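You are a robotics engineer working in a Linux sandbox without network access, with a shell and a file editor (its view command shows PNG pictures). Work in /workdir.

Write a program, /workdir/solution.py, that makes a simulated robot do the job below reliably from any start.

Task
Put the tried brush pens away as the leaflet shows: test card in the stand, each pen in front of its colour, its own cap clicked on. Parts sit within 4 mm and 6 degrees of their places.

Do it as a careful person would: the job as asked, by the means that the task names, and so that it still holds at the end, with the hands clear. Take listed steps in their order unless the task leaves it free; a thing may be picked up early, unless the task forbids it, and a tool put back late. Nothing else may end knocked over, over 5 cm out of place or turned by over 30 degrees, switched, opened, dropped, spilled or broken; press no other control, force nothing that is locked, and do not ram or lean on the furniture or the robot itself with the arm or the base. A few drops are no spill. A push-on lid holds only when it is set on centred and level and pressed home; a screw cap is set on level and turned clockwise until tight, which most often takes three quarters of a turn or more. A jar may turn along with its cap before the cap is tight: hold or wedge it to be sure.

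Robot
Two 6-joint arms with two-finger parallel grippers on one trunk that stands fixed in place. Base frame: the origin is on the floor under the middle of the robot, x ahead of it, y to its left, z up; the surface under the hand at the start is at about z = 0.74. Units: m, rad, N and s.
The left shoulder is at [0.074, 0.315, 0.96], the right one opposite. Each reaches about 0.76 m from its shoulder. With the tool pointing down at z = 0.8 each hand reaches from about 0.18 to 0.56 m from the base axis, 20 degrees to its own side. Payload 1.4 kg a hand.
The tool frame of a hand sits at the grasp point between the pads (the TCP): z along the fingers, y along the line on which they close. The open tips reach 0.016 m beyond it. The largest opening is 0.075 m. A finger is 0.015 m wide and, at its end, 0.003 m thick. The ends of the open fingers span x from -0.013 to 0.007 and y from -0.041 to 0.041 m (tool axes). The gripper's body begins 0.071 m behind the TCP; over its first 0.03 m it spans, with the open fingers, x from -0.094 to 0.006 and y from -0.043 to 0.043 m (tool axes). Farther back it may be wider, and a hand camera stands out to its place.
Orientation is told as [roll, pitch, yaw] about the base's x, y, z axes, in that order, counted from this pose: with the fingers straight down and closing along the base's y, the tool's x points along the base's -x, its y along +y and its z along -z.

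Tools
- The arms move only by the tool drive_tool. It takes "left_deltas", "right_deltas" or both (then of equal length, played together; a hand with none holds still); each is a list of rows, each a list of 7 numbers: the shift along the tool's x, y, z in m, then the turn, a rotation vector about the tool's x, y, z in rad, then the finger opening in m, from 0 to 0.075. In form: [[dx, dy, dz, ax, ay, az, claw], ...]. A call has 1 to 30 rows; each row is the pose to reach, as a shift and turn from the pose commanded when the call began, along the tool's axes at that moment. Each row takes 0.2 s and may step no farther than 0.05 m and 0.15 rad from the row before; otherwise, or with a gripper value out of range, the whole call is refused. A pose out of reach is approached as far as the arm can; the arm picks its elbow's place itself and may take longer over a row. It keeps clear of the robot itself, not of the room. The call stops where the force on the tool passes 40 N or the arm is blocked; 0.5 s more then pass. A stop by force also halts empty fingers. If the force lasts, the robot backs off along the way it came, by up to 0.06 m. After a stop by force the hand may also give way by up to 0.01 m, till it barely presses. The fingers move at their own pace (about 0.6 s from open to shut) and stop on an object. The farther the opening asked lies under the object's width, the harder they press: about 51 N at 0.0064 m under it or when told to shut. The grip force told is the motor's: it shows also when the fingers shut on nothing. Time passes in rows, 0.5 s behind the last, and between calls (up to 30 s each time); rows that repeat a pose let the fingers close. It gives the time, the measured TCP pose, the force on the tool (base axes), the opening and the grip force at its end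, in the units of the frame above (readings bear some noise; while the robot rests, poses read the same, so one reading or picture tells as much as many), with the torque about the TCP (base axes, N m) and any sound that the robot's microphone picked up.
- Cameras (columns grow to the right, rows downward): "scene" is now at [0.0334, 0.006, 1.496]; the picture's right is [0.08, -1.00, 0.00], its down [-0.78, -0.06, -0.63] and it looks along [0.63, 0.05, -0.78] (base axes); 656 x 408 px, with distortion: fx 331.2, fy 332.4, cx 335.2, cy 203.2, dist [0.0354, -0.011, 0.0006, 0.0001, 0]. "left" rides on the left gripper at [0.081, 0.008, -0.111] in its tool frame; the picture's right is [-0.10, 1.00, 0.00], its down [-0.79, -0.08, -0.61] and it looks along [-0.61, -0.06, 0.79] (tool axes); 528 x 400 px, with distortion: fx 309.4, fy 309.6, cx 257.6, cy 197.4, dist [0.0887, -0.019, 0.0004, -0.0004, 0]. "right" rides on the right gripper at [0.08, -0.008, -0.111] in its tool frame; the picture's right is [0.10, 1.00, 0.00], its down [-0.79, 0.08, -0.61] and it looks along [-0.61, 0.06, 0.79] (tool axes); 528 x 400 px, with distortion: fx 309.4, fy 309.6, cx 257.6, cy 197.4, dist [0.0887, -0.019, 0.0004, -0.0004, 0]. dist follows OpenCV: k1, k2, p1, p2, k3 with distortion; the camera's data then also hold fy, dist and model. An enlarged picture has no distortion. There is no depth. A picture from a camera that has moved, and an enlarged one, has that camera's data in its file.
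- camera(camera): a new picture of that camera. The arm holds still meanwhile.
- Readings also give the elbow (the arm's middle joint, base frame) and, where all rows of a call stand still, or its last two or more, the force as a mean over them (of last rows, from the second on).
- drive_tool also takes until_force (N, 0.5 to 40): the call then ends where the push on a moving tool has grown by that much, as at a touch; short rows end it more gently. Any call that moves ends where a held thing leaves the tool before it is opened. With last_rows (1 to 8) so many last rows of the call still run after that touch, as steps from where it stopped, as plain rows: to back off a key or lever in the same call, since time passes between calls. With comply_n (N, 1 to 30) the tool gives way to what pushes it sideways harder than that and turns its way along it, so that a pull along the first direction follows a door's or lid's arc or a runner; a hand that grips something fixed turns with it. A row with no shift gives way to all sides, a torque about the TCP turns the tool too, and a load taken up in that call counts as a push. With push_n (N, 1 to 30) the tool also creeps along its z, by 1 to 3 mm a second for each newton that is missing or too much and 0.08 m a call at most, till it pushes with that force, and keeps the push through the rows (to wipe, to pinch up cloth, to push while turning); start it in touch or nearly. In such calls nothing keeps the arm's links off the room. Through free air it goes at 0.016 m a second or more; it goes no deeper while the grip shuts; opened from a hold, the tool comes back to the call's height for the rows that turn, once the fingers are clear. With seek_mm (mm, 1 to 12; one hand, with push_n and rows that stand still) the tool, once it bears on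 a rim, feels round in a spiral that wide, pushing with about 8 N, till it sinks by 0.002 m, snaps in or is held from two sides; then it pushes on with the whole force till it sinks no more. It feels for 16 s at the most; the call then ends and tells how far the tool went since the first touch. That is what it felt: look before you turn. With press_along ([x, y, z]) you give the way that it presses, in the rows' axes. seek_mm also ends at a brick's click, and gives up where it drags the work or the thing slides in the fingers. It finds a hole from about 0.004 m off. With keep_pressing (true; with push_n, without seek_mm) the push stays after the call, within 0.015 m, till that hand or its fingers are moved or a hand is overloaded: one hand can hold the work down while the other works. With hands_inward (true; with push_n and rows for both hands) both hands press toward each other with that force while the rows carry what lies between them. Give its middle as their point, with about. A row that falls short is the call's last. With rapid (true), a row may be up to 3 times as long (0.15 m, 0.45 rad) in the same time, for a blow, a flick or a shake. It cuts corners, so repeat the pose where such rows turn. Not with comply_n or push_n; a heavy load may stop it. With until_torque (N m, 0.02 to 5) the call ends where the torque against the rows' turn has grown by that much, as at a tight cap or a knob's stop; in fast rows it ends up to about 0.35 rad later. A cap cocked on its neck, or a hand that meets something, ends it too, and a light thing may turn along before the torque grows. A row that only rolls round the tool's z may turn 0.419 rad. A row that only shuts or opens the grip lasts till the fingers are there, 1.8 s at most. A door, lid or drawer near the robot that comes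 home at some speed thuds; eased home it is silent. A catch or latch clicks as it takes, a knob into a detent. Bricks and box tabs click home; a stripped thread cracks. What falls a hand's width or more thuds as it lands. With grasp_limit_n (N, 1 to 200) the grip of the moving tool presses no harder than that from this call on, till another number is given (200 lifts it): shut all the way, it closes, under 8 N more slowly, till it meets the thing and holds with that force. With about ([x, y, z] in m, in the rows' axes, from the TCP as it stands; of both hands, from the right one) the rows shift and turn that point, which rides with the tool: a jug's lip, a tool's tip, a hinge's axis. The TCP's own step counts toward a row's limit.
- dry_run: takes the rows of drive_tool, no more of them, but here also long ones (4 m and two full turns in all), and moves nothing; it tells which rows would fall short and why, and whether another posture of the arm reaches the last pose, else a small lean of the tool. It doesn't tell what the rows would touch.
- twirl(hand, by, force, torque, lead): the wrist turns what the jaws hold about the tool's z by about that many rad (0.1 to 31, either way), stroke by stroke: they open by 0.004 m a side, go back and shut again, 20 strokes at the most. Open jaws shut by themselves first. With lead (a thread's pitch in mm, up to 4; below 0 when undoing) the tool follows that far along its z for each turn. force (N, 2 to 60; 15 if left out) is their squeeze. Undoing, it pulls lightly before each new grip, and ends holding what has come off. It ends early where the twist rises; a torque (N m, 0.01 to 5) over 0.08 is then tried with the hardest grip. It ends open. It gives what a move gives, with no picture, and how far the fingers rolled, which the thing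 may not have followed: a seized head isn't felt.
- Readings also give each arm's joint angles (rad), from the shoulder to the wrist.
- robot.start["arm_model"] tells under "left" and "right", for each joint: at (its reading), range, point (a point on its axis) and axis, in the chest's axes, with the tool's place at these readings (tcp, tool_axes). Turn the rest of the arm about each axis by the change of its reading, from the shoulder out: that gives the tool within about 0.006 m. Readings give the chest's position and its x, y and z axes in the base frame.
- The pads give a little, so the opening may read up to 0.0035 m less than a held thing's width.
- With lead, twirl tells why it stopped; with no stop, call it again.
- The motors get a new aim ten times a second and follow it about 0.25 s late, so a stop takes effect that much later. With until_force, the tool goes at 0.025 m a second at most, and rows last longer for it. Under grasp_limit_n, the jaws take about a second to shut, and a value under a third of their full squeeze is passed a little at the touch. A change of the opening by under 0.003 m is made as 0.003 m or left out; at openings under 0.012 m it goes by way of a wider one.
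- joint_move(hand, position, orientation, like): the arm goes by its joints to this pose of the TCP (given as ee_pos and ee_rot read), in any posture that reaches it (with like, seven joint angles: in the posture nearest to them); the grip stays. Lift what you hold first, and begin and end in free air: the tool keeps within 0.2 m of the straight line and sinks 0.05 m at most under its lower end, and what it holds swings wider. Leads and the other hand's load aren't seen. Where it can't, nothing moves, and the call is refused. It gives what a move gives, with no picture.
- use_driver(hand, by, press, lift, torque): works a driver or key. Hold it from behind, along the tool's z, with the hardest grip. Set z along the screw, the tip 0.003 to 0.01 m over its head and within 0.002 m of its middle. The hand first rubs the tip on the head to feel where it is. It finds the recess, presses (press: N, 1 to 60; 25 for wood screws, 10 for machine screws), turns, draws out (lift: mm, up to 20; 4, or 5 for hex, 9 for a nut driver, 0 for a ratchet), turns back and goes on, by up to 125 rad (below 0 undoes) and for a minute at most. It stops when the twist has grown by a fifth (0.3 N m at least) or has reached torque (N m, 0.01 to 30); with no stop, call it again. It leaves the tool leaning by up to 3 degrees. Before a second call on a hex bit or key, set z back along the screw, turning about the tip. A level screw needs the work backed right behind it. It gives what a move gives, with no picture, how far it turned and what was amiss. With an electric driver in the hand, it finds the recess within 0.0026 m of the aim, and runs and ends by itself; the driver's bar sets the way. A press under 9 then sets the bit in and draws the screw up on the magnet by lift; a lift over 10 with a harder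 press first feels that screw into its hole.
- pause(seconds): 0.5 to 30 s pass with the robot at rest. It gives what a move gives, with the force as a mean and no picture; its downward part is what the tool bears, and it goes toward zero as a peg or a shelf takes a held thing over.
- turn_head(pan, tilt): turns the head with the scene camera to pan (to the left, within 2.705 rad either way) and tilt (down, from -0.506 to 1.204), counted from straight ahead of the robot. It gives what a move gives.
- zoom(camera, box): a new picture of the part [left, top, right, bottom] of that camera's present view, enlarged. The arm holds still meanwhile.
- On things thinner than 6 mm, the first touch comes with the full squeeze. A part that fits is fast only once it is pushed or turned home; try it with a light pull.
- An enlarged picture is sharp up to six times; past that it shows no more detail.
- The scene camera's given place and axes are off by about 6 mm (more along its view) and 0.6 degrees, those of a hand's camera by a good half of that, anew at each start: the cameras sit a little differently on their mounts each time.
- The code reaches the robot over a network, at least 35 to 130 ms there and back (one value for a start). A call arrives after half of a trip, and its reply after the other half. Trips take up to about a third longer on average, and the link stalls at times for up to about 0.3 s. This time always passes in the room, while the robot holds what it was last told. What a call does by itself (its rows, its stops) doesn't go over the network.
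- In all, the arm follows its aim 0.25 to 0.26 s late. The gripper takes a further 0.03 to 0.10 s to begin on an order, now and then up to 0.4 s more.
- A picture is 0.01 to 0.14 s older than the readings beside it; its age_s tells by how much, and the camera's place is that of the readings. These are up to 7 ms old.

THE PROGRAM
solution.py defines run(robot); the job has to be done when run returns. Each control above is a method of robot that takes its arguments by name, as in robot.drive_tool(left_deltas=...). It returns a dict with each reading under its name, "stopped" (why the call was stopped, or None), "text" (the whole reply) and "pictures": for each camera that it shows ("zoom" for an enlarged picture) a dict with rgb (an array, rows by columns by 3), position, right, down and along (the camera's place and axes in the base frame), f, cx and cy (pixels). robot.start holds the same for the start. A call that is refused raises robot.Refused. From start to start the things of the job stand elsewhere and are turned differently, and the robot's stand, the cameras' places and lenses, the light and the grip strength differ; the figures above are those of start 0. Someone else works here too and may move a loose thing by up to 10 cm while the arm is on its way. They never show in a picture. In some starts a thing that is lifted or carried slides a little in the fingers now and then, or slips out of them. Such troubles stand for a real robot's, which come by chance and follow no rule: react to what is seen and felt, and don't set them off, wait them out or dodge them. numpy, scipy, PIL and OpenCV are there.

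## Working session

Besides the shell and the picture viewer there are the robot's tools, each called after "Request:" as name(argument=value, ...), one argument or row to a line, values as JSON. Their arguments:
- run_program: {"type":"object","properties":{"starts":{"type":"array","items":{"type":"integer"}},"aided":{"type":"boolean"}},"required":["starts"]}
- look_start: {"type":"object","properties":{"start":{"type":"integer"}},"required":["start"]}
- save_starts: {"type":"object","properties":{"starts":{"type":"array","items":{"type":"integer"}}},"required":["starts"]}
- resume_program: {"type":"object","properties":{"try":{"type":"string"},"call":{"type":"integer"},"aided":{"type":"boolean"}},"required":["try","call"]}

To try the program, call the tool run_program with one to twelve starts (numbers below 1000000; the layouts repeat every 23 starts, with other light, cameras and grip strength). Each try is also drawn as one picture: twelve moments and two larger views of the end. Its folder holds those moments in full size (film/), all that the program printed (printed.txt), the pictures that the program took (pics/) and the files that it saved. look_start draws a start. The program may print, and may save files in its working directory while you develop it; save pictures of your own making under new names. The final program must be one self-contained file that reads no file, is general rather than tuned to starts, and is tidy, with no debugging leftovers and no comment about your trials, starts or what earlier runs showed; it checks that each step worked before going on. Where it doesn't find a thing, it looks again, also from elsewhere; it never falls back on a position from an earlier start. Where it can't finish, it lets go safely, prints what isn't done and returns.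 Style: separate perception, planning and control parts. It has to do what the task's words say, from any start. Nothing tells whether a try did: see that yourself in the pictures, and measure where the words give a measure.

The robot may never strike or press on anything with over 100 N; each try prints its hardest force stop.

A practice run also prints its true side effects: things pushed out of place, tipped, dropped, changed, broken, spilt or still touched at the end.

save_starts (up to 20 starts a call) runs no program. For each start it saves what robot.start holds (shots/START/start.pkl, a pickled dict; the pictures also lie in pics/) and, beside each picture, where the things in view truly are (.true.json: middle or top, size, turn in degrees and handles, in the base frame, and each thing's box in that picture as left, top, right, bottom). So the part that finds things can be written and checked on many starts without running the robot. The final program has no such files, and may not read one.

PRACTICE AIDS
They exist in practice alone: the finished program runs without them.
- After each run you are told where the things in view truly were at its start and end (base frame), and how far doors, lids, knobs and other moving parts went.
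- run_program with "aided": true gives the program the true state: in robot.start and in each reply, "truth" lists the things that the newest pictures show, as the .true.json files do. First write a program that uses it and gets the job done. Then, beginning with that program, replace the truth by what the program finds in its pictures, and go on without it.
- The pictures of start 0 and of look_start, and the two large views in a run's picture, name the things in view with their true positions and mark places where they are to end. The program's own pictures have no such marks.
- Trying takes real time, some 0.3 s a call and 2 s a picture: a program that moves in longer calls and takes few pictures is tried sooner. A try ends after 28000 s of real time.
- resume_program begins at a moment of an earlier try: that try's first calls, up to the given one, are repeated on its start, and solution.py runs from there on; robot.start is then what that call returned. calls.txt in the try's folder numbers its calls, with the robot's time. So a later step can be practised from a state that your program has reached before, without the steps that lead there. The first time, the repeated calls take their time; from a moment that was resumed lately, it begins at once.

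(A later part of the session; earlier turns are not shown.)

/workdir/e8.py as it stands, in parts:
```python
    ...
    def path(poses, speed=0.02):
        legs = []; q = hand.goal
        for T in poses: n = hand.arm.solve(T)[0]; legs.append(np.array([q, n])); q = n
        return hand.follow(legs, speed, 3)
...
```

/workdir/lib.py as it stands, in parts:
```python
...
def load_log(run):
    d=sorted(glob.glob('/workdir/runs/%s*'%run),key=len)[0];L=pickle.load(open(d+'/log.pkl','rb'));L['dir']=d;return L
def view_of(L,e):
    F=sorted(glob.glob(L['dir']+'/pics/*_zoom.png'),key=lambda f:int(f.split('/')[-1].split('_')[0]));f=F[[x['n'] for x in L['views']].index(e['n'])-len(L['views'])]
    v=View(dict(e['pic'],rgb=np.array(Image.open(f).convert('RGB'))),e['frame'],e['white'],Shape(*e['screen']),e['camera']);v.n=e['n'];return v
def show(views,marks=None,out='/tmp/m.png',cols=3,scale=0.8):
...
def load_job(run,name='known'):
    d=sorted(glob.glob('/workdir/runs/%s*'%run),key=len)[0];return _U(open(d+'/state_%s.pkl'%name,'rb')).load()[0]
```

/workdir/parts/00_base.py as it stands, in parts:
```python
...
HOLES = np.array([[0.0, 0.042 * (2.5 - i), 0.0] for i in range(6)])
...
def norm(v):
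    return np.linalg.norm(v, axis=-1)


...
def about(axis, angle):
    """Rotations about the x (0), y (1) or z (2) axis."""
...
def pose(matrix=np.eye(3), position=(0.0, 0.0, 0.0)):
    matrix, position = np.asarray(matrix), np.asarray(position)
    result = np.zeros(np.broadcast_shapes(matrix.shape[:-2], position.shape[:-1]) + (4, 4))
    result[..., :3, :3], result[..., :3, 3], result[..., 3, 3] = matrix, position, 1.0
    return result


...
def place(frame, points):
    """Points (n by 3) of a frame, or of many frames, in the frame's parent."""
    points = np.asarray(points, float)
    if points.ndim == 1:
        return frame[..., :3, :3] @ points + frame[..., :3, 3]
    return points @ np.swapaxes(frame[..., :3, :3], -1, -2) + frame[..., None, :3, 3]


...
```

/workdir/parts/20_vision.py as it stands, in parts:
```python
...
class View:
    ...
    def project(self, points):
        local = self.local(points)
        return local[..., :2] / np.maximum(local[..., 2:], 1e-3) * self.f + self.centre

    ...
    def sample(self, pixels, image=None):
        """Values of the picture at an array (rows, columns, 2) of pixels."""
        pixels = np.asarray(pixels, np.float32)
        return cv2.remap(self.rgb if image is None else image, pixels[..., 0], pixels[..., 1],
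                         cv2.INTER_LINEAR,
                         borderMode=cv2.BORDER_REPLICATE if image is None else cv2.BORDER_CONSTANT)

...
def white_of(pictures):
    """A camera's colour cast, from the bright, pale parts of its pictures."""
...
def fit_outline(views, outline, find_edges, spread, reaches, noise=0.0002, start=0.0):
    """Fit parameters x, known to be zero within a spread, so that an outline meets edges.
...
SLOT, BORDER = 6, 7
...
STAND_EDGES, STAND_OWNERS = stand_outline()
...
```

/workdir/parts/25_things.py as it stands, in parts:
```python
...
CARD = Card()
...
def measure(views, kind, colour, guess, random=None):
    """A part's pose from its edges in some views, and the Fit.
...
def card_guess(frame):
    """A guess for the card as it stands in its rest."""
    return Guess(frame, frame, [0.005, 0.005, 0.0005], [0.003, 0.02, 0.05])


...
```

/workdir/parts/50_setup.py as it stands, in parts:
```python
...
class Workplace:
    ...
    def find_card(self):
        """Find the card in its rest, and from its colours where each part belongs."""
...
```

Request:
run_program(
  starts=[461,462,463,465,466,469,470,471,475,477,480,482],
  aided=true,
)

```text
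start 461: the program ran to its end; ended at 1391 s after 749 calls; force stops 0; side effects: none; picture: runs/024_start461/film.png
truly, at the start (base frame, m): pen test card middle [0.689, -0.364, 0.808], turned -80.0 degrees; red brush pen middle [0.534, 0.358, 0.76], turned -81.0 degrees; orange brush pen middle [0.559, 0.2, 0.76], turned -81.0 degrees; yellow brush pen middle [0.546, 0.279, 0.76], turned -81.0 degrees; green brush pen middle [0.527, 0.397, 0.76], turned -81.0 degrees; blue brush pen middle [0.553, 0.239, 0.76], turned -81.0 degrees; purple brush pen middle [0.54, 0.318, 0.76], turned -81.0 degrees; red pen cap middle [0.42, -0.228, 0.77], turned -94.0 degrees; orange pen cap middle [0.455, -0.182, 0.756], turned -124.0 degrees; yellow pen cap middle [0.424, -0.178, 0.77], turned -94.0 degrees; green pen cap middle [0.459, -0.225, 0.756], turned 33.0 degrees; blue pen cap middle [0.409, -0.124, 0.756], turned 157.0 degrees; purple pen cap middle [0.468, -0.147, 0.756], turned -157.0 degrees; notched pen rest middle [0.526, 0.296, 0.749], turned -81.0 degrees; wooden peg board middle [0.449, -0.18, 0.75], turned -94.0 degrees
truly, at the end (base frame, m): pen test card middle [0.679, -0.019, 0.813], turned -90.0 degrees; red brush pen middle [0.632, 0.085, 0.817], turned -169.0 degrees; orange brush pen middle [0.632, 0.044, 0.817], turned 163.0 degrees; yellow brush pen middle [0.632, 0.001, 0.817], turned -138.0 degrees; green brush pen middle [0.632, -0.041, 0.817], turned 170.0 degrees; blue brush pen middle [0.632, -0.083, 0.817], turned -124.0 degrees; purple brush pen middle [0.632, -0.124, 0.817], turned -169.0 degrees; red pen cap middle [0.632, 0.085, 0.87], turned -21.0 degrees; orange pen cap middle [0.632, 0.044, 0.87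], turned 15.0 degrees; yellow pen cap middle [0.632, 0.001, 0.87], turned -169.0 degrees; green pen cap middle [0.632, -0.041, 0.87], turned 14.0 degrees; blue pen cap middle [0.632, -0.083, 0.87], turned 0.0 degrees; purple pen cap middle [0.632, -0.124, 0.87], turned 179.0 degrees

start 462: the program ran to its end; ended at 2395 s after 1577 calls; force stops 0; side effects: none; picture: runs/024_start462/film.png
truly, at the start (base frame, m): pen test card middle [0.719, -0.392, 0.808], turned -76.0 degrees; red brush pen middle [0.463, 0.247, 0.76], turned -98.0 degrees; orange brush pen middle [0.439, 0.088, 0.76], turned -98.0 degrees; yellow brush pen middle [0.451, 0.168, 0.76], turned -98.0 degrees; green brush pen middle [0.469, 0.286, 0.76], turned -98.0 degrees; blue brush pen middle [0.445, 0.128, 0.76], turned -98.0 degrees; purple brush pen middle [0.457, 0.207, 0.76], turned -98.0 degrees; red pen cap middle [0.448, -0.356, 0.77], turned -69.0 degrees; orange pen cap middle [0.476, -0.291, 0.77], turned -69.0 degrees; yellow pen cap middle [0.416, -0.305, 0.756], turned -98.0 degrees; green pen cap middle [0.475, -0.339, 0.756], turned 45.0 degrees; blue pen cap middle [0.412, -0.263, 0.77], turned -69.0 degrees; purple pen cap middle [0.44, -0.234, 0.756], turned -159.0 degrees; notched pen rest middle [0.437, 0.19, 0.749], turned -98.0 degrees; wooden peg board middle [0.453, -0.3, 0.75], turned -69.0 degrees
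truly, at the end (base frame, m): pen test card middle [0.611, -0.125, 0.813], turned -72.0 degrees; red brush pen middle [0.534, -0.04, 0.817], turned -174.0 degrees; orange brush pen middle [0.547, -0.081, 0.817], turned -131.0 degrees; yellow brush pen middle [0.572, -0.161, 0.817], turned -38.0 degrees; green brush pen middle [0.585, -0.201, 0.817], turned -153.0 degrees; blue brush pen middle [0.598, -0.241, 0.817], turned -127.0 degrees; purple brush pen middle [0.314, -0.087, 0.747], turned 55.0 degrees; red pen cap middle [0.448, -0.356, 0.77], turned -69.0 degrees; orange pen cap middle [0.476, -0.291, 0.77], turned -69.0 degrees; yellow pen cap middle [0.416, -0.305, 0.756], turned -98.0 degrees; green pen cap middle [0.475, -0.339, 0.756], turned 45.0 degrees; blue pen cap middle [0.412, -0.263, 0.77], turned -69.0 degrees; purple pen cap middle [0.44, -0.234, 0.756], turned -159.0 degrees; wooden peg board middle [0.453, -0.3, 0.75], turned -69.0 degrees
Not done: the red pen is not in its place (it is not in sight).
Not done: the orange pen is not in its place (it is not in sight).
Not done: the yellow pen is not in its place (it is not in sight).
Not done: the green pen is not in its place (it is not in sight).
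Not done: the blue pen is not in its place (it is not in sight).
Not done: the purple pen is not in its place (the purple pen does not show in the right hand).
Not done: the red cap is not in its place (not begun).
Not done: the orange cap is not in its place (not begun).
Not done: the yellow cap is not in its place (not begun).
Not done: the green cap is not in its place (not begun).
Not done: the blue cap is not in its place (not begun).
Not done: the purple cap is not in its place (not begun).

start 463: the program ran to its end; ended at 2158 s after 1250 calls; force stops 0; side effects: none; picture: runs/024_start463/film.png
truly, at the start (base frame, m): pen test card middle [0.743, -0.272, 0.808], turned -62.0 degrees; red brush pen middle [0.539, 0.331, 0.76], turned -102.0 degrees; orange brush pen middle [0.507, 0.175, 0.76], turned -102.0 degrees; yellow brush pen middle [0.523, 0.253, 0.76], turned -102.0 degrees; green brush pen middle [0.547, 0.37, 0.76], turned -102.0 degrees; blue brush pen middle [0.515, 0.214, 0.76], turned -102.0 degrees; purple brush pen middle [0.531, 0.292, 0.76], turned -102.0 degrees; red pen cap middle [0.417, -0.206, 0.77], turned -87.0 degrees; orange pen cap middle [0.464, -0.154, 0.77], turned -87.0 degrees; yellow pen cap middle [0.414, -0.156, 0.77], turned -87.0 degrees; green pen cap middle [0.452, -0.227, 0.755], turned -129.0 degrees; blue pen cap middle [0.411, -0.106, 0.77], turned -87.0 degrees; purple pen cap middle [0.461, -0.104, 0.77], turned -87.0 degrees; notched pen rest middle [0.51, 0.276, 0.749], turned -102.0 degrees; wooden peg board middle [0.439, -0.155, 0.75], turned -87.0 degrees
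truly, at the end (base frame, m): pen test card middle [0.676, 0.031, 0.813], turned -90.0 degrees; red brush pen middle [0.632, 0.136, 0.817], turned -145.0 degrees; orange brush pen middle [0.632, 0.093, 0.817], turned -146.0 degrees; yellow brush pen middle [0.632, 0.052, 0.817], turned -152.0 degrees; green brush pen middle [0.632, 0.009, 0.817], turned -123.0 degrees; blue brush pen middle [0.633, -0.033, 0.817], turned -153.0 degrees; purple brush pen middle [0.632, -0.075, 0.817], turned -150.0 degrees; red pen cap middle [0.632, 0.136, 0.87], turned 4.0 degrees; orange pen cap middle [0.632, 0.093, 0.87], turned -13.0 degrees; yellow pen cap middle [0.632, 0.052, 0.87], turned -30.0 degrees; green pen cap middle [0.632, 0.009, 0.87], turned -61.0 degrees; blue pen cap middle [0.633, -0.033, 0.87], turned 2.0 degrees; purple pen cap middle [0.632, -0.075, 0.87], turned 58.0 degrees

start 465: the program ran to its end; ended at 1362 s after 706 calls; force stops 0; side effects: none; picture: runs/024_start465/film.png
truly, at the start (base frame, m): pen test card middle [0.739, -0.351, 0.808], turned -85.0 degrees; red brush pen middle [0.578, 0.38, 0.76], turned -79.0 degrees; orange brush pen middle [0.61, 0.223, 0.76], turned -79.0 degrees; green brush pen middle [0.57, 0.419, 0.76], turned -79.0 degrees; blue brush pen middle [0.602, 0.262, 0.76], turned -79.0 degrees; purple brush pen middle [0.586, 0.341, 0.76], turned -79.0 degrees; red pen cap middle [0.492, -0.204, 0.756], turned -55.0 degrees; orange pen cap middle [0.531, -0.161, 0.77], turned -90.0 degrees; yellow pen cap middle [0.481, -0.161, 0.77], turned -90.0 degrees; green pen cap middle [0.531, -0.211, 0.77], turned -90.0 degrees; blue pen cap middle [0.475, -0.095, 0.756], turned -91.0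 degrees; purple pen cap middle [0.521, -0.098, 0.756], turned -22.0 degrees; notched pen rest middle [0.573, 0.318, 0.749], turned -79.0 degrees; wooden peg board middle [0.506, -0.161, 0.75], turned -90.0 degrees
truly, at the end (base frame, m): pen test card middle [0.676, -0.019, 0.813], turned -90.0 degrees; red brush pen middle [0.632, 0.085, 0.817], turned -153.0 degrees; orange brush pen middle [0.632, 0.043, 0.817], turned -168.0 degrees; yellow brush pen middle [0.632, 0.001, 0.817], turned 178.0 degrees; green brush pen middle [0.632, -0.041, 0.817], turned -154.0 degrees; blue brush pen middle [0.632, -0.083, 0.817], turned -140.0 degrees; purple brush pen middle [0.632, -0.125, 0.817], turned -142.0 degrees; red pen cap middle [0.632, 0.085, 0.87], turned 9.0 degrees; orange pen cap middle [0.632, 0.043, 0.87], turned -45.0 degrees; yellow pen cap middle [0.632, 0.001, 0.87], turned -15.0 degrees; green pen cap middle [0.632, -0.041, 0.87], turned -165.0 degrees; blue pen cap middle [0.632, -0.083, 0.87], turned 74.0 degrees; purple pen cap middle [0.632, -0.125, 0.87], turned -119.0 degrees

start 466: the program ran to its end; ended at 1385 s after 761 calls; force stops 0; side effects: none; picture: runs/024_start466/film.png
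truly, at the start (base frame, m): pen test card middle [0.776, -0.126, 0.808], turned -63.0 degrees; red brush pen middle [0.57, 0.463, 0.76], turned -119.0 degrees; orange brush pen middle [0.493, 0.323, 0.76], turned -119.0 degrees; yellow brush pen middle [0.532, 0.393, 0.76], turned -119.0 degrees; green brush pen middle [0.59, 0.498, 0.76], turned -119.0 degrees; blue brush pen middle [0.512, 0.358, 0.76], turned -119.0 degrees; purple brush pen middle [0.551, 0.428, 0.76], turned -119.0 degrees; red pen cap middle [0.584, -0.192, 0.748], turned -42.0 degrees; orange pen cap middle [0.46, -0.026, 0.77], turned -96.0 degrees; yellow pen cap middle [0.41, -0.021, 0.77], turned -96.0 degrees; green pen cap middle [0.455, -0.075, 0.77], turned -96.0 degrees; blue pen cap middle [0.384, 0.063, 0.748], turned 113.0 degrees; purple pen cap middle [0.465, 0.024, 0.77], turned -96.0 degrees; notched pen rest middle [0.526, 0.419, 0.749], turned -119.0 degrees
truly, at the end (base frame, m): pen test card middle [0.628, 0.133, 0.813], turned -89.0 degrees; red brush pen middle [0.579, 0.236, 0.817], turned -136.0 degrees; orange brush pen middle [0.58, 0.194, 0.817], turned -144.0 degrees; yellow brush pen middle [0.581, 0.152, 0.817], turned -148.0 degrees; green brush pen middle [0.581, 0.11, 0.817], turned 176.0 degrees; blue brush pen middle [0.582, 0.068, 0.817], turned -135.0 degrees; purple brush pen middle [0.582, 0.025, 0.817], turned -168.0 degrees; red pen cap middle [0.579, 0.236, 0.87], turned -47.0 degrees; orange pen cap middle [0.58, 0.194, 0.87], turned -80.0 degrees; yellow pen cap middle [0.581, 0.152, 0.87], turned 56.0 degrees; green pen cap middle [0.581, 0.11, 0.87], turned -63.0 degrees; blue pen cap middle [0.582, 0.068, 0.87], turned -13.0 degrees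; purple pen cap middle [0.582, 0.025, 0.87], turned -81.0 degrees; notched pen rest middle [0.528, 0.422, 0.749], turned -119.0 degrees

start 469: the program ran to its end; ended at 1494 s after 910 calls; force stops 0; side effects: none; picture: runs/024_start469/film.png
truly, at the start (base frame, m): pen test card middle [0.779, -0.197, 0.808], turned -120.0 degrees; red brush pen middle [0.458, 0.435, 0.76], turned -88.0 degrees; orange brush pen middle [0.465, 0.275, 0.76], turned -88.0 degrees; yellow brush pen middle [0.462, 0.355, 0.76], turned -88.0 degrees; green brush pen middle [0.457, 0.475, 0.76], turned -88.0 degrees; blue brush pen middle [0.463, 0.315, 0.76], turned -88.0 degrees; purple brush pen middle [0.46, 0.395, 0.76], turned -88.0 degrees; red pen cap middle [0.36, -0.145, 0.77], turned -90.0 degrees; orange pen cap middle [0.429, -0.095, 0.756], turned 35.0 degrees; yellow pen cap middle [0.361, -0.095, 0.77], turned -90.0 degrees; green pen cap middle [0.41, -0.145, 0.77], turned -90.0 degrees; blue pen cap middle [0.361, -0.045, 0.77], turned -90.0 degrees; purple pen cap middle [0.411, -0.045, 0.77], turned -90.0 degrees; notched pen rest middle [0.443, 0.375, 0.749], turned -88.0 degrees; pink pen stand middle [0.6, 0.08, 0.76], turned -90.0 degrees; wooden peg board middle [0.386, -0.095, 0.75], turned -90.0 degrees
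truly, at the end (base frame, m): pen test card middle [0.63, 0.08, 0.813], turned -90.0 degrees; red brush pen middle [0.583, 0.186, 0.817], turned -170.0 degrees; orange brush pen middle [0.583, 0.143, 0.817], turned -152.0 degrees; yellow brush pen middle [0.583, 0.101, 0.817], turned -167.0 degrees; green brush pen middle [0.582, 0.059, 0.817], turned -156.0 degrees; blue brush pen middle [0.583, 0.017, 0.817], turned 174.0 degrees; purple brush pen middle [0.583, -0.025, 0.817], turned -169.0 degrees; red pen cap middle [0.583, 0.186, 0.87], turned -60.0 degrees; orange pen cap middle [0.583, 0.143, 0.87], turned -45.0 degrees; yellow pen cap middle [0.583, 0.101, 0.87], turned -16.0 degrees; green pen cap middle [0.582, 0.059, 0.87], turned -30.0 degrees; blue pen cap middle [0.583, 0.017, 0.87], turned 44.0 degrees; purple pen cap middle [0.583, -0.025, 0.87], turned -120.0 degrees; notched pen rest middle [0.443, 0.374, 0.749], turned -88.0 degrees

start 470: the program ran to its end; ended at 1237 s after 669 calls; force stops 0; side effects: none; picture: runs/024_start470/film.png
truly, at the start (base frame, m): pen test card middle [0.798, -0.316, 0.808], turned -118.0 degrees; red brush pen middle [0.571, 0.382, 0.76], turned -98.0 degrees; orange brush pen middle [0.549, 0.224, 0.76], turned -98.0 degrees; yellow brush pen middle [0.56, 0.303, 0.76], turned -98.0 degrees; green brush pen middle [0.577, 0.422, 0.76], turned -98.0 degrees; blue brush pen middle [0.555, 0.263, 0.76], turned -98.0 degrees; purple brush pen middle [0.566, 0.343, 0.76], turned -98.0 degrees; red pen cap middle [0.458, -0.268, 0.755], turned -129.0 degrees; orange pen cap middle [0.544, -0.297, 0.755], turned -67.0 degrees; yellow pen cap middle [0.489, -0.246, 0.77],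 turned -121.0 degrees; green pen cap middle [0.517, -0.325, 0.755], turned 178.0 degrees; blue pen cap middle [0.515, -0.204, 0.77], turned -121.0 degrees; purple pen cap middle [0.558, -0.23, 0.77], turned -121.0 degrees; notched pen rest middle [0.545, 0.325, 0.749], turned -98.0 degrees; wooden peg board middle [0.511, -0.259, 0.75], turned -121.0 degrees
truly, at the end (base frame, m): pen test card middle [0.628, -0.021, 0.813], turned -90.0 degrees; red brush pen middle [0.582, 0.084, 0.817], turned -139.0 degrees; orange brush pen middle [0.582, 0.043, 0.817], turned -167.0 degrees; yellow brush pen middle [0.582, 0.001, 0.817], turned -170.0 degrees; green brush pen middle [0.582, -0.041, 0.817], turned 175.0 degrees; blue brush pen middle [0.582, -0.083, 0.817], turned -155.0 degrees; purple brush pen middle [0.582, -0.125, 0.817], turned -93.0 degrees; red pen cap middle [0.582, 0.084, 0.87], turned 14.0 degrees; orange pen cap middle [0.582, 0.043, 0.87], turned 106.0 degrees; yellow pen cap middle [0.582, 0.001, 0.87], turned -122.0 degrees; green pen cap middle [0.582, -0.041, 0.87], turned -76.0 degrees; blue pen cap middle [0.582, -0.083, 0.87], turned 161.0 degrees; purple pen cap middle [0.582, -0.125, 0.87], turned 179.0 degrees

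start 471: the program ran to its end; ended at 1839 s after 1160 calls; force stops 0; side effects: none; picture: runs/024_start471/film.png
truly, at the start (base frame, m): pen test card middle [0.664, -0.269, 0.808], turned -115.0 degrees; red brush pen middle [0.486, 0.41, 0.76], turned -63.0 degrees; orange brush pen middle [0.559, 0.268, 0.76], turned -63.0 degrees; yellow brush pen middle [0.522, 0.339, 0.76], turned -63.0 degrees; green brush pen middle [0.467, 0.446, 0.76], turned -63.0 degrees; purple brush pen middle [0.504, 0.375, 0.76], turned -63.0 degrees; red pen cap middle [0.44, -0.295, 0.77], turned -95.0 degrees; orange pen cap middle [0.495, -0.25, 0.77], turned -95.0 degrees; yellow pen cap middle [0.445, -0.246, 0.77], turned -95.0 degrees; green pen cap middle [0.5, -0.313, 0.755], turned 83.0 degrees; blue pen cap middle [0.458, -0.206, 0.756], turned 149.0 degrees; purple pen cap middle [0.499, -0.2, 0.77], turned -95.0 degrees; notched pen rest middle [0.497, 0.349, 0.749], turned -63.0 degrees; wooden peg board middle [0.47, -0.248, 0.75], turned -95.0 degrees; pink pen stand middle [0.6, 0.03, 0.76], turned -90.0 degrees
truly, at the end (base frame, m): pen test card middle [0.628, 0.029, 0.813], turned -90.0 degrees; red brush pen middle [0.583, 0.136, 0.817], turned -155.0 degrees; orange brush pen middle [0.583, 0.094, 0.817], turned -124.0 degrees; yellow brush pen middle [0.583, 0.052, 0.817], turned 177.0 degrees; green brush pen middle [0.583, 0.009, 0.817], turned -151.0 degrees; blue brush pen middle [0.582, -0.032, 0.817], turned 167.0 degrees; purple brush pen middle [0.581, -0.074, 0.817], turned -95.0 degrees; red pen cap middle [0.583, 0.136, 0.87], turned 25.0 degrees; orange pen cap middle [0.583, 0.094, 0.87], turned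 -110.0 degrees; yellow pen cap middle [0.583, 0.052, 0.87], turned -168.0 degrees; green pen cap middle [0.583, 0.009, 0.87], turned -90.0 degrees; blue pen cap middle [0.582, -0.032, 0.87], turned 17.0 degrees; purple pen cap middle [0.581, -0.074, 0.87], turned -140.0 degrees; notched pen rest middle [0.501, 0.344, 0.749], turned -63.0 degrees

start 475: the program ran to its end; ended at 1226 s after 660 calls; force stops 0; side effects: none; picture: runs/024_start475/film.png
truly, at the start (base frame, m): pen test card middle [0.669, -0.241, 0.808], turned -116.0 degrees; red brush pen middle [0.533, 0.414, 0.76], turned -101.0 degrees; orange brush pen middle [0.503, 0.257, 0.76], turned -101.0 degrees; yellow brush pen middle [0.518, 0.335, 0.76], turned -101.0 degrees; green brush pen middle [0.541, 0.453, 0.76], turned -101.0 degrees; blue brush pen middle [0.51, 0.296, 0.76], turned -101.0 degrees; purple brush pen middle [0.525, 0.375, 0.76], turned -101.0 degrees; red pen cap middle [0.441, -0.22, 0.756], turned 150.0 degrees; orange pen cap middle [0.478, -0.17, 0.77], turned -93.0 degrees; yellow pen cap middle [0.428, -0.167, 0.77], turned -93.0 degrees; green pen cap middle [0.476, -0.22, 0.77], turned -93.0 degrees; blue pen cap middle [0.43, -0.118, 0.77], turned -93.0 degrees; purple pen cap middle [0.562, -0.131, 0.748], turned -8.0 degrees; notched pen rest middle [0.504, 0.358, 0.749], turned -101.0 degrees; wooden peg board middle [0.453, -0.169, 0.75], turned -93.0 degrees
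truly, at the end (base frame, m): pen test card middle [0.629, 0.03, 0.813], turned -90.0 degrees; red brush pen middle [0.582, 0.135, 0.817], turned 115.0 degrees; orange brush pen middle [0.582, 0.093, 0.817], turned -123.0 degrees; yellow brush pen middle [0.582, 0.051, 0.817], turned -169.0 degrees; green brush pen middle [0.583, 0.009, 0.817], turned -147.0 degrees; blue brush pen middle [0.582, -0.033, 0.817], turned -155.0 degrees; purple brush pen middle [0.581, -0.075, 0.817], turned 101.0 degrees; red pen cap middle [0.582, 0.135, 0.87], turned 29.0 degrees; orange pen cap middle [0.582, 0.093, 0.87], turned -122.0 degrees; yellow pen cap middle [0.582, 0.051, 0.87], turned -62.0 degrees; green pen cap middle [0.583, 0.009, 0.87], turned -109.0 degrees; blue pen cap middle [0.582, -0.033, 0.87], turned -119.0 degrees; purple pen cap middle [0.581, -0.075, 0.87], turned 135.0 degrees; notched pen rest middle [0.505, 0.363, 0.749], turned -101.0 degrees

start 477: the program ran to its end; ended at 1435 s after 799 calls; force stops 0; side effects: none; picture: runs/024_start477/film.png
truly, at the start (base frame, m): pen test card middle [0.732, -0.27, 0.808], turned -65.0 degrees; red brush pen middle [0.597, 0.399, 0.76], turned -97.0 degrees; orange brush pen middle [0.578, 0.241, 0.76], turned -97.0 degrees; yellow brush pen middle [0.587, 0.32, 0.76], turned -97.0 degrees; green brush pen middle [0.601, 0.439, 0.76], turned -97.0 degrees; blue brush pen middle [0.583, 0.28, 0.76], turned -97.0 degrees; purple brush pen middle [0.592, 0.36, 0.76], turned -97.0 degrees; red pen cap middle [0.444, -0.278, 0.77], turned -60.0 degrees; orange pen cap middle [0.462, -0.21, 0.77], turned -60.0 degrees; yellow pen cap middle [0.418, -0.235, 0.77], turned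 -60.0 degrees; green pen cap middle [0.528, -0.321, 0.748], turned -65.0 degrees; blue pen cap middle [0.393, -0.192, 0.77], turned -60.0 degrees; purple pen cap middle [0.436, -0.166, 0.77], turned -60.0 degrees; wooden peg board middle [0.44, -0.222, 0.75], turned -60.0 degrees; notched pen rest middle [0.572, 0.342, 0.749], turned -97.0 degrees
truly, at the end (base frame, m): pen test card middle [0.629, 0.031, 0.813], turned -90.0 degrees; red brush pen middle [0.581, 0.136, 0.817], turned -171.0 degrees; orange brush pen middle [0.582, 0.093, 0.817], turned -152.0 degrees; yellow brush pen middle [0.581, 0.052, 0.817], turned -155.0 degrees; green brush pen middle [0.582, 0.009, 0.817], turned -144.0 degrees; blue brush pen middle [0.582, -0.032, 0.817], turned -168.0 degrees; purple brush pen middle [0.582, -0.074, 0.817], turned -169.0 degrees; red pen cap middle [0.581, 0.136, 0.87], turned 31.0 degrees; orange pen cap middle [0.582, 0.093, 0.87], turned -82.0 degrees; yellow pen cap middle [0.581, 0.052, 0.87], turned -69.0 degrees; green pen cap middle [0.582, 0.009, 0.87], turned 69.0 degrees; blue pen cap middle [0.582, -0.032, 0.87], turned -36.0 degrees; purple pen cap middle [0.582, -0.074, 0.87], turned -42.0 degrees

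start 480: the program ran to its end; ended at 1750 s after 1001 calls; force stops 0; side effects: none; picture: runs/024_start480/film.png
truly, at the start (base frame, m): pen test card middle [0.775, -0.343, 0.808], turned -79.0 degrees; red brush pen middle [0.556, 0.361, 0.76], turned -101.0 degrees; orange brush pen middle [0.525, 0.204, 0.76], turned -101.0 degrees; yellow brush pen middle [0.541, 0.283, 0.76], turned -101.0 degrees; green brush pen middle [0.564, 0.401, 0.76], turned -101.0 degrees; blue brush pen middle [0.533, 0.244, 0.76], turned -101.0 degrees; purple brush pen middle [0.548, 0.322, 0.76], turned -101.0 degrees; red pen cap middle [0.472, -0.273, 0.77], turned -69.0 degrees; orange pen cap middle [0.501, -0.209, 0.77], turned -69.0 degrees; yellow pen cap middle [0.454, -0.227, 0.77], turned -69.0 degrees; green pen cap middle [0.519, -0.255, 0.77], turned -69.0 degrees; blue pen cap middle [0.454, -0.178, 0.756], turned -97.0 degrees; purple pen cap middle [0.483, -0.162, 0.77], turned -69.0 degrees; notched pen rest middle [0.527, 0.306, 0.749], turned -101.0 degrees; wooden peg board middle [0.477, -0.218, 0.75], turned -69.0 degrees
truly, at the end (base frame, m): pen test card middle [0.676, -0.019, 0.813], turned -90.0 degrees; red brush pen middle [0.631, 0.085, 0.817], turned -168.0 degrees; orange brush pen middle [0.631, 0.043, 0.817], turned -168.0 degrees; yellow brush pen middle [0.631, 0.001, 0.817], turned -168.0 degrees; green brush pen middle [0.632, -0.041, 0.817], turned -169.0 degrees; blue brush pen middle [0.632, -0.083, 0.817], turned 169.0 degrees; purple brush pen middle [0.632, -0.125, 0.817], turned 171.0 degrees; red pen cap middle [0.631, 0.085, 0.87], turned 20.0 degrees; orange pen cap middle [0.631, 0.043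, 0.87], turned -102.0 degrees; yellow pen cap middle [0.631, 0.001, 0.87], turned -176.0 degrees; green pen cap middle [0.632, -0.041, 0.87], turned -130.0 degrees; blue pen cap middle [0.632, -0.083, 0.87], turned 64.0 degrees; purple pen cap middle [0.632, -0.125, 0.87], turned -175.0 degrees

start 482: the program ran to its end; ended at 192 s after 101 calls; force stops 0; side effects: none; picture: runs/024_start482/film.png
truly, at the start (base frame, m): pen test card middle [0.723, -0.354, 0.808], turned -78.0 degrees; red brush pen middle [0.528, 0.323, 0.76], turned -88.0 degrees; orange brush pen middle [0.534, 0.163, 0.76], turned -88.0 degrees; yellow brush pen middle [0.531, 0.243, 0.76], turned -88.0 degrees; green brush pen middle [0.527, 0.363, 0.76], turned -88.0 degrees; blue brush pen middle [0.533, 0.203, 0.76], turned -88.0 degrees; purple brush pen middle [0.53, 0.283, 0.76], turned -88.0 degrees; red pen cap middle [0.375, -0.217, 0.77], turned -86.0 degrees; orange pen cap middle [0.433, -0.147, 0.756], turned 160.0 degrees; yellow pen cap middle [0.371, -0.167, 0.77], turned -86.0 degrees; green pen cap middle [0.424, -0.213, 0.77], turned -86.0 degrees; blue pen cap middle [0.367, -0.117, 0.77], turned -86.0 degrees; purple pen cap middle [0.417, -0.113, 0.77], turned -86.0 degrees; wooden peg board middle [0.396, -0.165, 0.75], turned -86.0 degrees; pink pen stand middle [0.6, -0.02, 0.76], turned -90.0 degrees; notched pen rest middle [0.513, 0.262, 0.749], turned -88.0 degrees
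truly, at the end (base frame, m): pen test card middle [0.723, -0.354, 0.808], turned -78.0 degrees; red brush pen middle [0.528, 0.323, 0.76], turned -88.0 degrees; orange brush pen middle [0.534, 0.163, 0.76], turned -88.0 degrees; yellow brush pen middle [0.531, 0.243, 0.76], turned -88.0 degrees; green brush pen middle [0.527, 0.363, 0.76], turned -88.0 degrees; blue brush pen middle [0.533, 0.203, 0.76], turned -88.0 degrees; purple brush pen middle [0.53, 0.283, 0.76], turned -88.0 degrees; red pen cap middle [0.375, -0.217, 0.77], turned -86.0 degrees; orange pen cap middle [0.433, -0.147, 0.756], turned 160.0 degrees; yellow pen cap middle [0.371, -0.167, 0.77], turned -86.0 degrees; green pen cap middle [0.424, -0.213, 0.77], turned -86.0 degrees; blue pen cap middle [0.367, -0.117, 0.77], turned -86.0 degrees; purple pen cap middle [0.417, -0.113, 0.77], turned -86.0 degrees
Stopped: the card is not in sight
Not done: the card is not in its place (it is not in sight).
Not done: the red pen is not in its place (not begun).
Not done: the orange pen is not in its place (not begun).
Not done: the yellow pen is not in its place (not begun).
Not done: the green pen is not in its place (not begun).
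Not done: the blue pen is not in its place (not begun).
Not done: the purple pen is not in its place (not begun).
Not done: the red cap is not in its place (not begun).
Not done: the orange cap is not in its place (not begun).
Not done: the yellow cap is not in its place (not begun).
Not done: the green cap is not in its place (not begun).
Not done: the blue cap is not in its place (not begun).
Not done: the purple cap is not in its place (not begun).
```

```bash
cd /workdir; cut -c1-150 runs/024_start482/notes.txt | head -20; echo; grep -n "s stand\|SETBACK\|NOT SEATED\|DONE" runs/024_start462/notes.txt | grep -v "stand \[-\?0\.[0-9]\? \+-\?0\.[0-9]\? " | cut -d: -f2- | cut -c1-130 | head -40
cat > /tmp/a.py <<'EOF'
from lib import *
L=load_log('024_start482'); V=[view_of(L,e) for e in L['views'] if e['n']>44][:12]
show(V,cols=4,scale=0.55)
EOF
PYTHONPATH=. python3 /tmp/a.py
```

```text
#50 139s stand [-0.1  0.   0.2]
#51 139s stand [-0. -0. -0.]
#69 151s seek red pen 1.75 err[ 2  0 -2] tilt 90.1/90
#69 151s seek yellow pen 1.86 err[ 1  0 -2] tilt 89.7/90
#69 151s seek green pen 1.73 err[ 1  0 -1] tilt 90.1/90
#69 151s seek blue pen 1.79 err[ 1  0 -1] tilt 90.0/90
#69 151s seek purple pen 1.86 err[ 1  0 -2] tilt 90.1/90
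#71 155s seek orange pen 1.61 err[ 1 -2 -1] tilt 90.0/90
#73 160s seek red cap 1.82 err[-2  0  4] tilt 0.1/0
#73 160s seek orange cap 1.69 err[-2 -1  1] tilt 89.5/90
#73 160s seek yellow cap 1.82 err[-1 -1  3] tilt 0.1/0
#73 160s seek green cap 1.73 err[-1 -1  2] tilt 0.2/0
#73 160s seek blue cap 1.72 err[-1 -1  4] tilt 0.1/0
#73 160s seek purple cap 1.69 err[-2 -2  1] tilt 0.2/0
#76 169s stand [ 0.  -0.  -0.1]
#89 181s stand [0.  0.  0.1]

#129 287s SETBACK out of the left hand's reach 
#157 326s DONE card True ([0.63, -0.069, 0.813], 2)
#193 389s stand False
#201 401s DONE red pen True ([0.582, 0.035, 0.817], 0)
#204 411s stand [ 0.   0.  -0.1]
#238 468s stand False
#247 482s DONE orange pen True ([0.582, -0.007, 0.817], 0)
#250 492s stand [ 0. -0.  0.]
#283 543s stand [-0.6 42.   0.9]
#288 553s stand False
#299 564s stand False
#310 576s stand False
#321 588s stand False
#332 599s stand False
#343 611s stand False
#346 0s SETBACK the yellow pen does not show in the right hand 
#359 633s stand [ 0.  -0.  -0.9]
#369 648s stand [ 0.1  0.  -0.9]
#377 656s stand False
#388 667s stand False
#399 680s stand False
#410 693s stand False
#421 706s stand False
#432 718s stand False
#443 731s stand False
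#454 744s stand False
#462 750s stand False
#470 758s stand False
#481 769s stand False
#489 774s stand False
#500 785s stand False
#508 792s stand False
#519 803s stand [  1.  -83.9  -1.8]
#524 812s stand False
#569 890s DONE yellow pen True ([0.582, -0.09, 0.817], 0)
#573 902s stand [ 0.2 -0.  -3. ]
#573 902s NOT SEATED red pen
#573 902s NOT SEATED orange pen
#656 1026s stand False
#664 1038s DONE green pen True ([0.582, -0.133, 0.817], 0)Traceback (most recent call last):
  File "/tmp/a.py", line 1, in <module>
    from lib import *
  File "/workdir/lib.py", line 2, in <module>
    for _f in sorted(glob.glob('/workdir/parts/*.py')): exec(compile(open(_f).read(),_f,'exec'))
                                                        ~~~~^^^^^^^^^^^^^^^^^^^^^^^^^^^^^^^^^^^^
  File "/workdir/parts/00_base.py", line 12, in <module>
    import cv2
ModuleNotFoundError: No module named 'cv2'
```

View /tmp/m.png

```text
The path /tmp/m.png does not exist. Please provide a valid path.
```

```bash
cd /workdir && cat > a.py <<'EOF'
from lib import *
L=load_log('024_start482'); V=[view_of(L,e) for e in L['views'] if e['n']>51][:12]
show(V,cols=4,scale=0.55)
EOF
python3 a.py
```

```text
(no output)
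```

View /tmp/m.png

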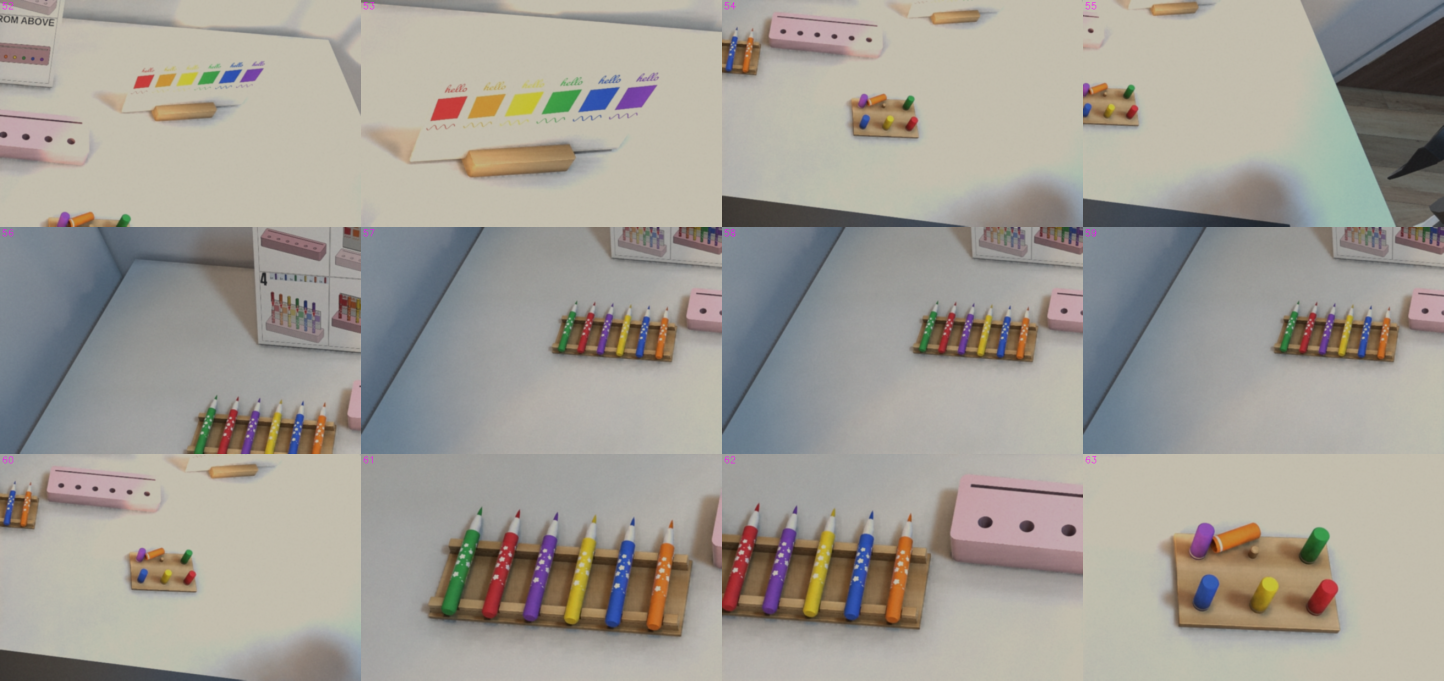

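```bash
cd /workdir && cat > a.py <<'EOF'
from lib import *
import re
L=load_log('024_start482'); e=[e for e in L['views'] if e['n']==53][0]; v=view_of(L,e)
f,s=find_card(v,[0.67,-0.4],[0.77,-0.3]); f,fit=measure([v],CARD,'any',card_guess(f)); print(s,fit.support,e['white'])
px=v.project(place(f,CARD.inner)).reshape(6,4,2); rgb=v.sample(px).mean(1)
print((rgb*e['white']*255).round(), cv2.cvtColor(rgb[None],cv2.COLOR_RGB2HSV)[0].round(2))
rows=[]
for d in sorted(glob.glob('runs/024_*')):
    r=d.split('/')[1]
    if r[-3:] in('462','482'): continue
    L=load_log(r)
    st=sorted([int(re.findall(r'state_(\d+)',f)[0]) for f in glob.glob(L['dir']+'/state_*.pkl')])
    ns=[int(m[1]) for m in (re.match(r'#(\d+) \S+ stand (.*)',l) for l in open(d+'/notes.txt')) if m]
    V={e['n']:e for e in L['views']}; jobs={}
    for n in ns:
        if n<st[0]+20: continue
        while n-1 in V and V[n-1]['camera']=='scene' and n-1 not in ns and V[n]['loads'] and n-2 in V and V[n-2]['camera']=='scene' and V[n-1]['pic']['f']<V[n]['pic']['f']*0.7: n-=2;break
        k=min([s for s in st if s>n],default=st[-1]) if n<st[1] else max(s for s in st if s<n)
        if n<st[1]: continue
        if k not in jobs: jobs[k]=load_job(r,str(k)).stand
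        S=jobs[k]; v=view_of(L,V[n]); out=[]
        for off in (0,0.02):
            for wanted,edges in ((STAND_OWNERS != BORDER, dark_edges), (STAND_OWNERS == BORDER, any_edges)):
                mv=lambda x:S@pose(about(2,x[2]),[x[0]+off,x[1]+off,0])
                fit=fit_outline([v],lambda x,_:[place(mv(x),p) for p in STAND_EDGES]+[wanted],edges,[.004,.004,.03],(.005,.003,.002,.001),.00005)
                out+=[fit.count,fit.sought[0].sum(),norm(place(mv(fit.x),HOLES)-place(mv([0,0,0]),HOLES)).max()*1e3]
        rows.append([int(r[-3:]),n,bool(V[n]['loads'])]+out)
np.save('/tmp/rows.npy',np.array(rows,float))
EOF
OMP_NUM_THREADS=1 python3 a.py; cat > b.py <<'EOF'
import numpy as np
np.set_printoptions(precision=1,suppress=True,linewidth=170)
R=np.load('/tmp/rows.npy'); print(len(R))
sup=np.maximum(R[:,3]/np.maximum(R[:,4],20),R[:,6]/np.maximum(R[:,7],1)); ok=R[:,7]>=15
print('seen',ok.mean(),'sought pct',np.percentile(R[:,7],[5,25,50,75]))
print(R[ok][np.argsort(sup[ok])[:8]][:,:9])
sup2=np.maximum(R[:,9]/np.maximum(R[:,10],20),R[:,12]/np.maximum(R[:,13],1)); print('moved',np.percentile(sup2[R[:,13]>=15],[50,75,90,97,100])*100)
for lo,hi in ((15,22),(22,30),(30,38),(38,60)):
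    m=(R[:,6]>=lo)&(R[:,6]<hi); print(lo,m.sum(),np.percentile(R[m,8],[50,90,100]))
m=R[:,3]>38; print(m.sum(),np.percentile(R[m,5],[50,90,100]))
EOF
python3 b.py
```

```text
0.9994780528110956 1.0 [1.2016 1.2352 1.3474]
[[253.  83.  86.]
 [254. 194.  84.]
 [254. 254.  84.]
 [ 82. 206. 104.]
 [ 63. 111. 252.]
 [155.  91. 238.]] [[  1.25   0.7    0.83]
 [ 38.11   0.71   0.83]
 [ 57.82   0.7    0.83]
 [125.16   0.59   0.65]
 [223.41   0.72   0.73]
 [272.34   0.58   0.69]]
404
seen 0.8044554455445545 sought pct [ 4. 19. 37. 50.]
[[463.  594.    1.   10.   10.    0.1   9.   16.    0. ]
 [463.  574.    1.   11.   11.    0.1  11.   16.    0.3]
 [463.  564.    1.   11.   14.    0.1  11.   16.    0.7]
 [463.  615.    1.   14.   14.    0.1  10.   16.    0.1]
 [477.  415.    1.    3.    6.    0.1  18.   25.    0.5]
 [463.  584.    1.   15.   15.    0.1  11.   16.    0.2]
 [480.  368.    1.    0.    0.    0.   15.   20.    0.8]
 [461.  658.    1.    0.    0.    0.   24.   32.    0.7]]
moved [16.2 21.1 25.  31.  39.7]
15 29 [0.3 0.9 1.7]
22 50 [0.2 0.9 1.8]
30 59 [0.1 0.3 1.1]
38 180 [0.1 0.2 0.9]
59 [0.1 0.3 1. ]
```

Request:
save_starts(
  starts=[1000,1001,1002,1003,1004,1005,1006,1007,1008,1009,1010,1011,1012,1013,1014,1015,1016,1017,1018,1019],
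)

```text
shots/1000: start.pkl, pics/000_scene.true.json, pics/000_right.true.json, pics/000_left.true.json
shots/1001: start.pkl, pics/000_scene.true.json, pics/000_right.true.json, pics/000_left.true.json
shots/1002: start.pkl, pics/000_scene.true.json, pics/000_right.true.json, pics/000_left.true.json
shots/1003: start.pkl, pics/000_scene.true.json, pics/000_right.true.json, pics/000_left.true.json
shots/1004: start.pkl, pics/000_scene.true.json, pics/000_right.true.json, pics/000_left.true.json
shots/1005: start.pkl, pics/000_scene.true.json, pics/000_right.true.json, pics/000_left.true.json
shots/1006: start.pkl, pics/000_scene.true.json, pics/000_right.true.json, pics/000_left.true.json
shots/1007: start.pkl, pics/000_scene.true.json, pics/000_right.true.json, pics/000_left.true.json
shots/1008: start.pkl, pics/000_scene.true.json, pics/000_right.true.json, pics/000_left.true.json
shots/1009: start.pkl, pics/000_scene.true.json, pics/000_right.true.json, pics/000_left.true.json
shots/1010: start.pkl, pics/000_scene.true.json, pics/000_right.true.json, pics/000_left.true.json
shots/1011: start.pkl, pics/000_scene.true.json, pics/000_right.true.json, pics/000_left.true.json
shots/1012: start.pkl, pics/000_scene.true.json, pics/000_right.true.json, pics/000_left.true.json
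shots/1013: start.pkl, pics/000_scene.true.json, pics/000_right.true.json, pics/000_left.true.json
shots/1014: start.pkl, pics/000_scene.true.json, pics/000_right.true.json, pics/000_left.true.json
shots/1015: start.pkl, pics/000_scene.true.json, pics/000_right.true.json, pics/000_left.true.json
shots/1016: start.pkl, pics/000_scene.true.json, pics/000_right.true.json, pics/000_left.true.json
shots/1017: start.pkl, pics/000_scene.true.json, pics/000_right.true.json, pics/000_left.true.json
shots/1018: start.pkl, pics/000_scene.true.json, pics/000_right.true.json, pics/000_left.true.json
shots/1019: start.pkl, pics/000_scene.true.json, pics/000_right.true.json, pics/000_left.true.json
```

Request:
save_starts(
  starts=[1020,1021,1022,1023,1024,1025,1026,1027,1028,1029,1030,1031,1032,1033,1034,1035,1036,1037,1038,1039],
)

```text
shots/1020: start.pkl, pics/000_scene.true.json, pics/000_right.true.json, pics/000_left.true.json
shots/1021: start.pkl, pics/000_scene.true.json, pics/000_right.true.json, pics/000_left.true.json
shots/1022: start.pkl, pics/000_scene.true.json, pics/000_right.true.json, pics/000_left.true.json
shots/1023: start.pkl, pics/000_scene.true.json, pics/000_right.true.json, pics/000_left.true.json
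shots/1024: start.pkl, pics/000_scene.true.json, pics/000_right.true.json, pics/000_left.true.json
shots/1025: start.pkl, pics/000_scene.true.json, pics/000_right.true.json, pics/000_left.true.json
shots/1026: start.pkl, pics/000_scene.true.json, pics/000_right.true.json, pics/000_left.true.json
shots/1027: start.pkl, pics/000_scene.true.json, pics/000_right.true.json, pics/000_left.true.json
shots/1028: start.pkl, pics/000_scene.true.json, pics/000_right.true.json, pics/000_left.true.json
shots/1029: start.pkl, pics/000_scene.true.json, pics/000_right.true.json, pics/000_left.true.json
shots/1030: start.pkl, pics/000_scene.true.json, pics/000_right.true.json, pics/000_left.true.json
shots/1031: start.pkl, pics/000_scene.true.json, pics/000_right.true.json, pics/000_left.true.json
shots/1032: start.pkl, pics/000_scene.true.json, pics/000_right.true.json, pics/000_left.true.json
shots/1033: start.pkl, pics/000_scene.true.json, pics/000_right.true.json, pics/000_left.true.json
shots/1034: start.pkl, pics/000_scene.true.json, pics/000_right.true.json, pics/000_left.true.json
shots/1035: start.pkl, pics/000_scene.true.json, pics/000_right.true.json, pics/000_left.true.json
shots/1036: start.pkl, pics/000_scene.true.json, pics/000_right.true.json, pics/000_left.true.json
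shots/1037: start.pkl, pics/000_scene.true.json, pics/000_right.true.json, pics/000_left.true.json
shots/1038: start.pkl, pics/000_scene.true.json, pics/000_right.true.json, pics/000_left.true.json
shots/1039: start.pkl, pics/000_scene.true.json, pics/000_right.true.json, pics/000_left.true.json
```

Request:
save_starts(
  starts=[1040,1041,1042,1043,1044,1045,1046,1047,1048,1049,1050,1051,1052,1053,1054,1055,1056,1057,1058,1059],
)

```text
shots/1040: start.pkl, pics/000_scene.true.json, pics/000_right.true.json, pics/000_left.true.json
shots/1041: start.pkl, pics/000_scene.true.json, pics/000_right.true.json, pics/000_left.true.json
shots/1042: start.pkl, pics/000_scene.true.json, pics/000_right.true.json, pics/000_left.true.json
shots/1043: start.pkl, pics/000_scene.true.json, pics/000_right.true.json, pics/000_left.true.json
shots/1044: start.pkl, pics/000_scene.true.json, pics/000_right.true.json, pics/000_left.true.json
shots/1045: start.pkl, pics/000_scene.true.json, pics/000_right.true.json, pics/000_left.true.json
shots/1046: start.pkl, pics/000_scene.true.json, pics/000_right.true.json, pics/000_left.true.json
shots/1047: start.pkl, pics/000_scene.true.json, pics/000_right.true.json, pics/000_left.true.json
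shots/1048: start.pkl, pics/000_scene.true.json, pics/000_right.true.json, pics/000_left.true.json
shots/1049: start.pkl, pics/000_scene.true.json, pics/000_right.true.json, pics/000_left.true.json
shots/1050: start.pkl, pics/000_scene.true.json, pics/000_right.true.json, pics/000_left.true.json
shots/1051: start.pkl, pics/000_scene.true.json, pics/000_right.true.json, pics/000_left.true.json
shots/1052: start.pkl, pics/000_scene.true.json, pics/000_right.true.json, pics/000_left.true.json
shots/1053: start.pkl, pics/000_scene.true.json, pics/000_right.true.json, pics/000_left.true.json
shots/1054: start.pkl, pics/000_scene.true.json, pics/000_right.true.json, pics/000_left.true.json
shots/1055: start.pkl, pics/000_scene.true.json, pics/000_right.true.json, pics/000_left.true.json
shots/1056: start.pkl, pics/000_scene.true.json, pics/000_right.true.json, pics/000_left.true.json
shots/1057: start.pkl, pics/000_scene.true.json, pics/000_right.true.json, pics/000_left.true.json
shots/1058: start.pkl, pics/000_scene.true.json, pics/000_right.true.json, pics/000_left.true.json
shots/1059: start.pkl, pics/000_scene.true.json, pics/000_right.true.json, pics/000_left.true.json
```

```bash
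cd /workdir && cat > t28.py <<'EOF'
from lib import *
rows=[];ims={}
for d in glob.glob('shots/*')+glob.glob('runs/02[1-9]_*'):
    f=d+'/pics/000_scene.png'
    if not os.path.exists(f): continue
    im=np.array(Image.open(f).convert('RGB')); t=im[110:300,150:560].reshape(-1,3).astype(float); w=white_of([dict(rgb=im)])
    k=d.split('/')[1].split('start')[-1]
    if k in ims: continue
    rows.append((k,(t.min(1)>247).mean(),(t.max(1)>250).mean(),np.percentile(t.mean(1),30),w[0]/w[2],w[1]/np.sqrt(w[0]*w[2]))); ims[k]=im[60:330,110:600]
print(len(rows))
pick=[]
for j,s,n in ((1,-1,5),(2,-1,2),(3,1,3),(4,1,1),(4,-1,1)):
    R=[r for r in sorted(rows,key=lambda r:s*r[j]) if r[0] not in pick][:n]; pick+=[r[0] for r in R]
    for r in R: print(r[0],np.round(r[1:],2))
print(np.percentile([r[1] for r in rows],[50,75,90,95]))
M=np.vstack([np.hstack([cv2.putText(ims[k].copy(),k,(3,16),0,0.55,(255,0,255),1) for k in pick[i:i+3]]) for i in range(0,12,3)]); Image.fromarray(M).save('/tmp/m.png')
EOF
python3 t28.py
```

```text
107
235 [  0.47   0.67 222.67   0.99   0.95]
482 [  0.38   0.5  210.33   0.89   0.97]
3 [  0.25   0.54 204.33   0.81   0.97]
1021 [  0.15   0.47 193.     0.76   0.95]
9 [  0.14   0.5  197.     0.82   0.97]
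1012 [  0.     0.48 198.67   0.82   0.95]
1019 [  0.     0.43 184.67   0.84   0.98]
1028 [ 0.    0.   86.    0.84  0.97]
8 [ 0.    0.   86.33  0.84  0.96]
16 [  0.06   0.07 104.67   0.96   0.96]
1049 [  0.05   0.23 126.67   0.77   0.96]
19 [  0.     0.   153.33   1.14   0.92]
[0.     0.015  0.0714 0.1234]
```

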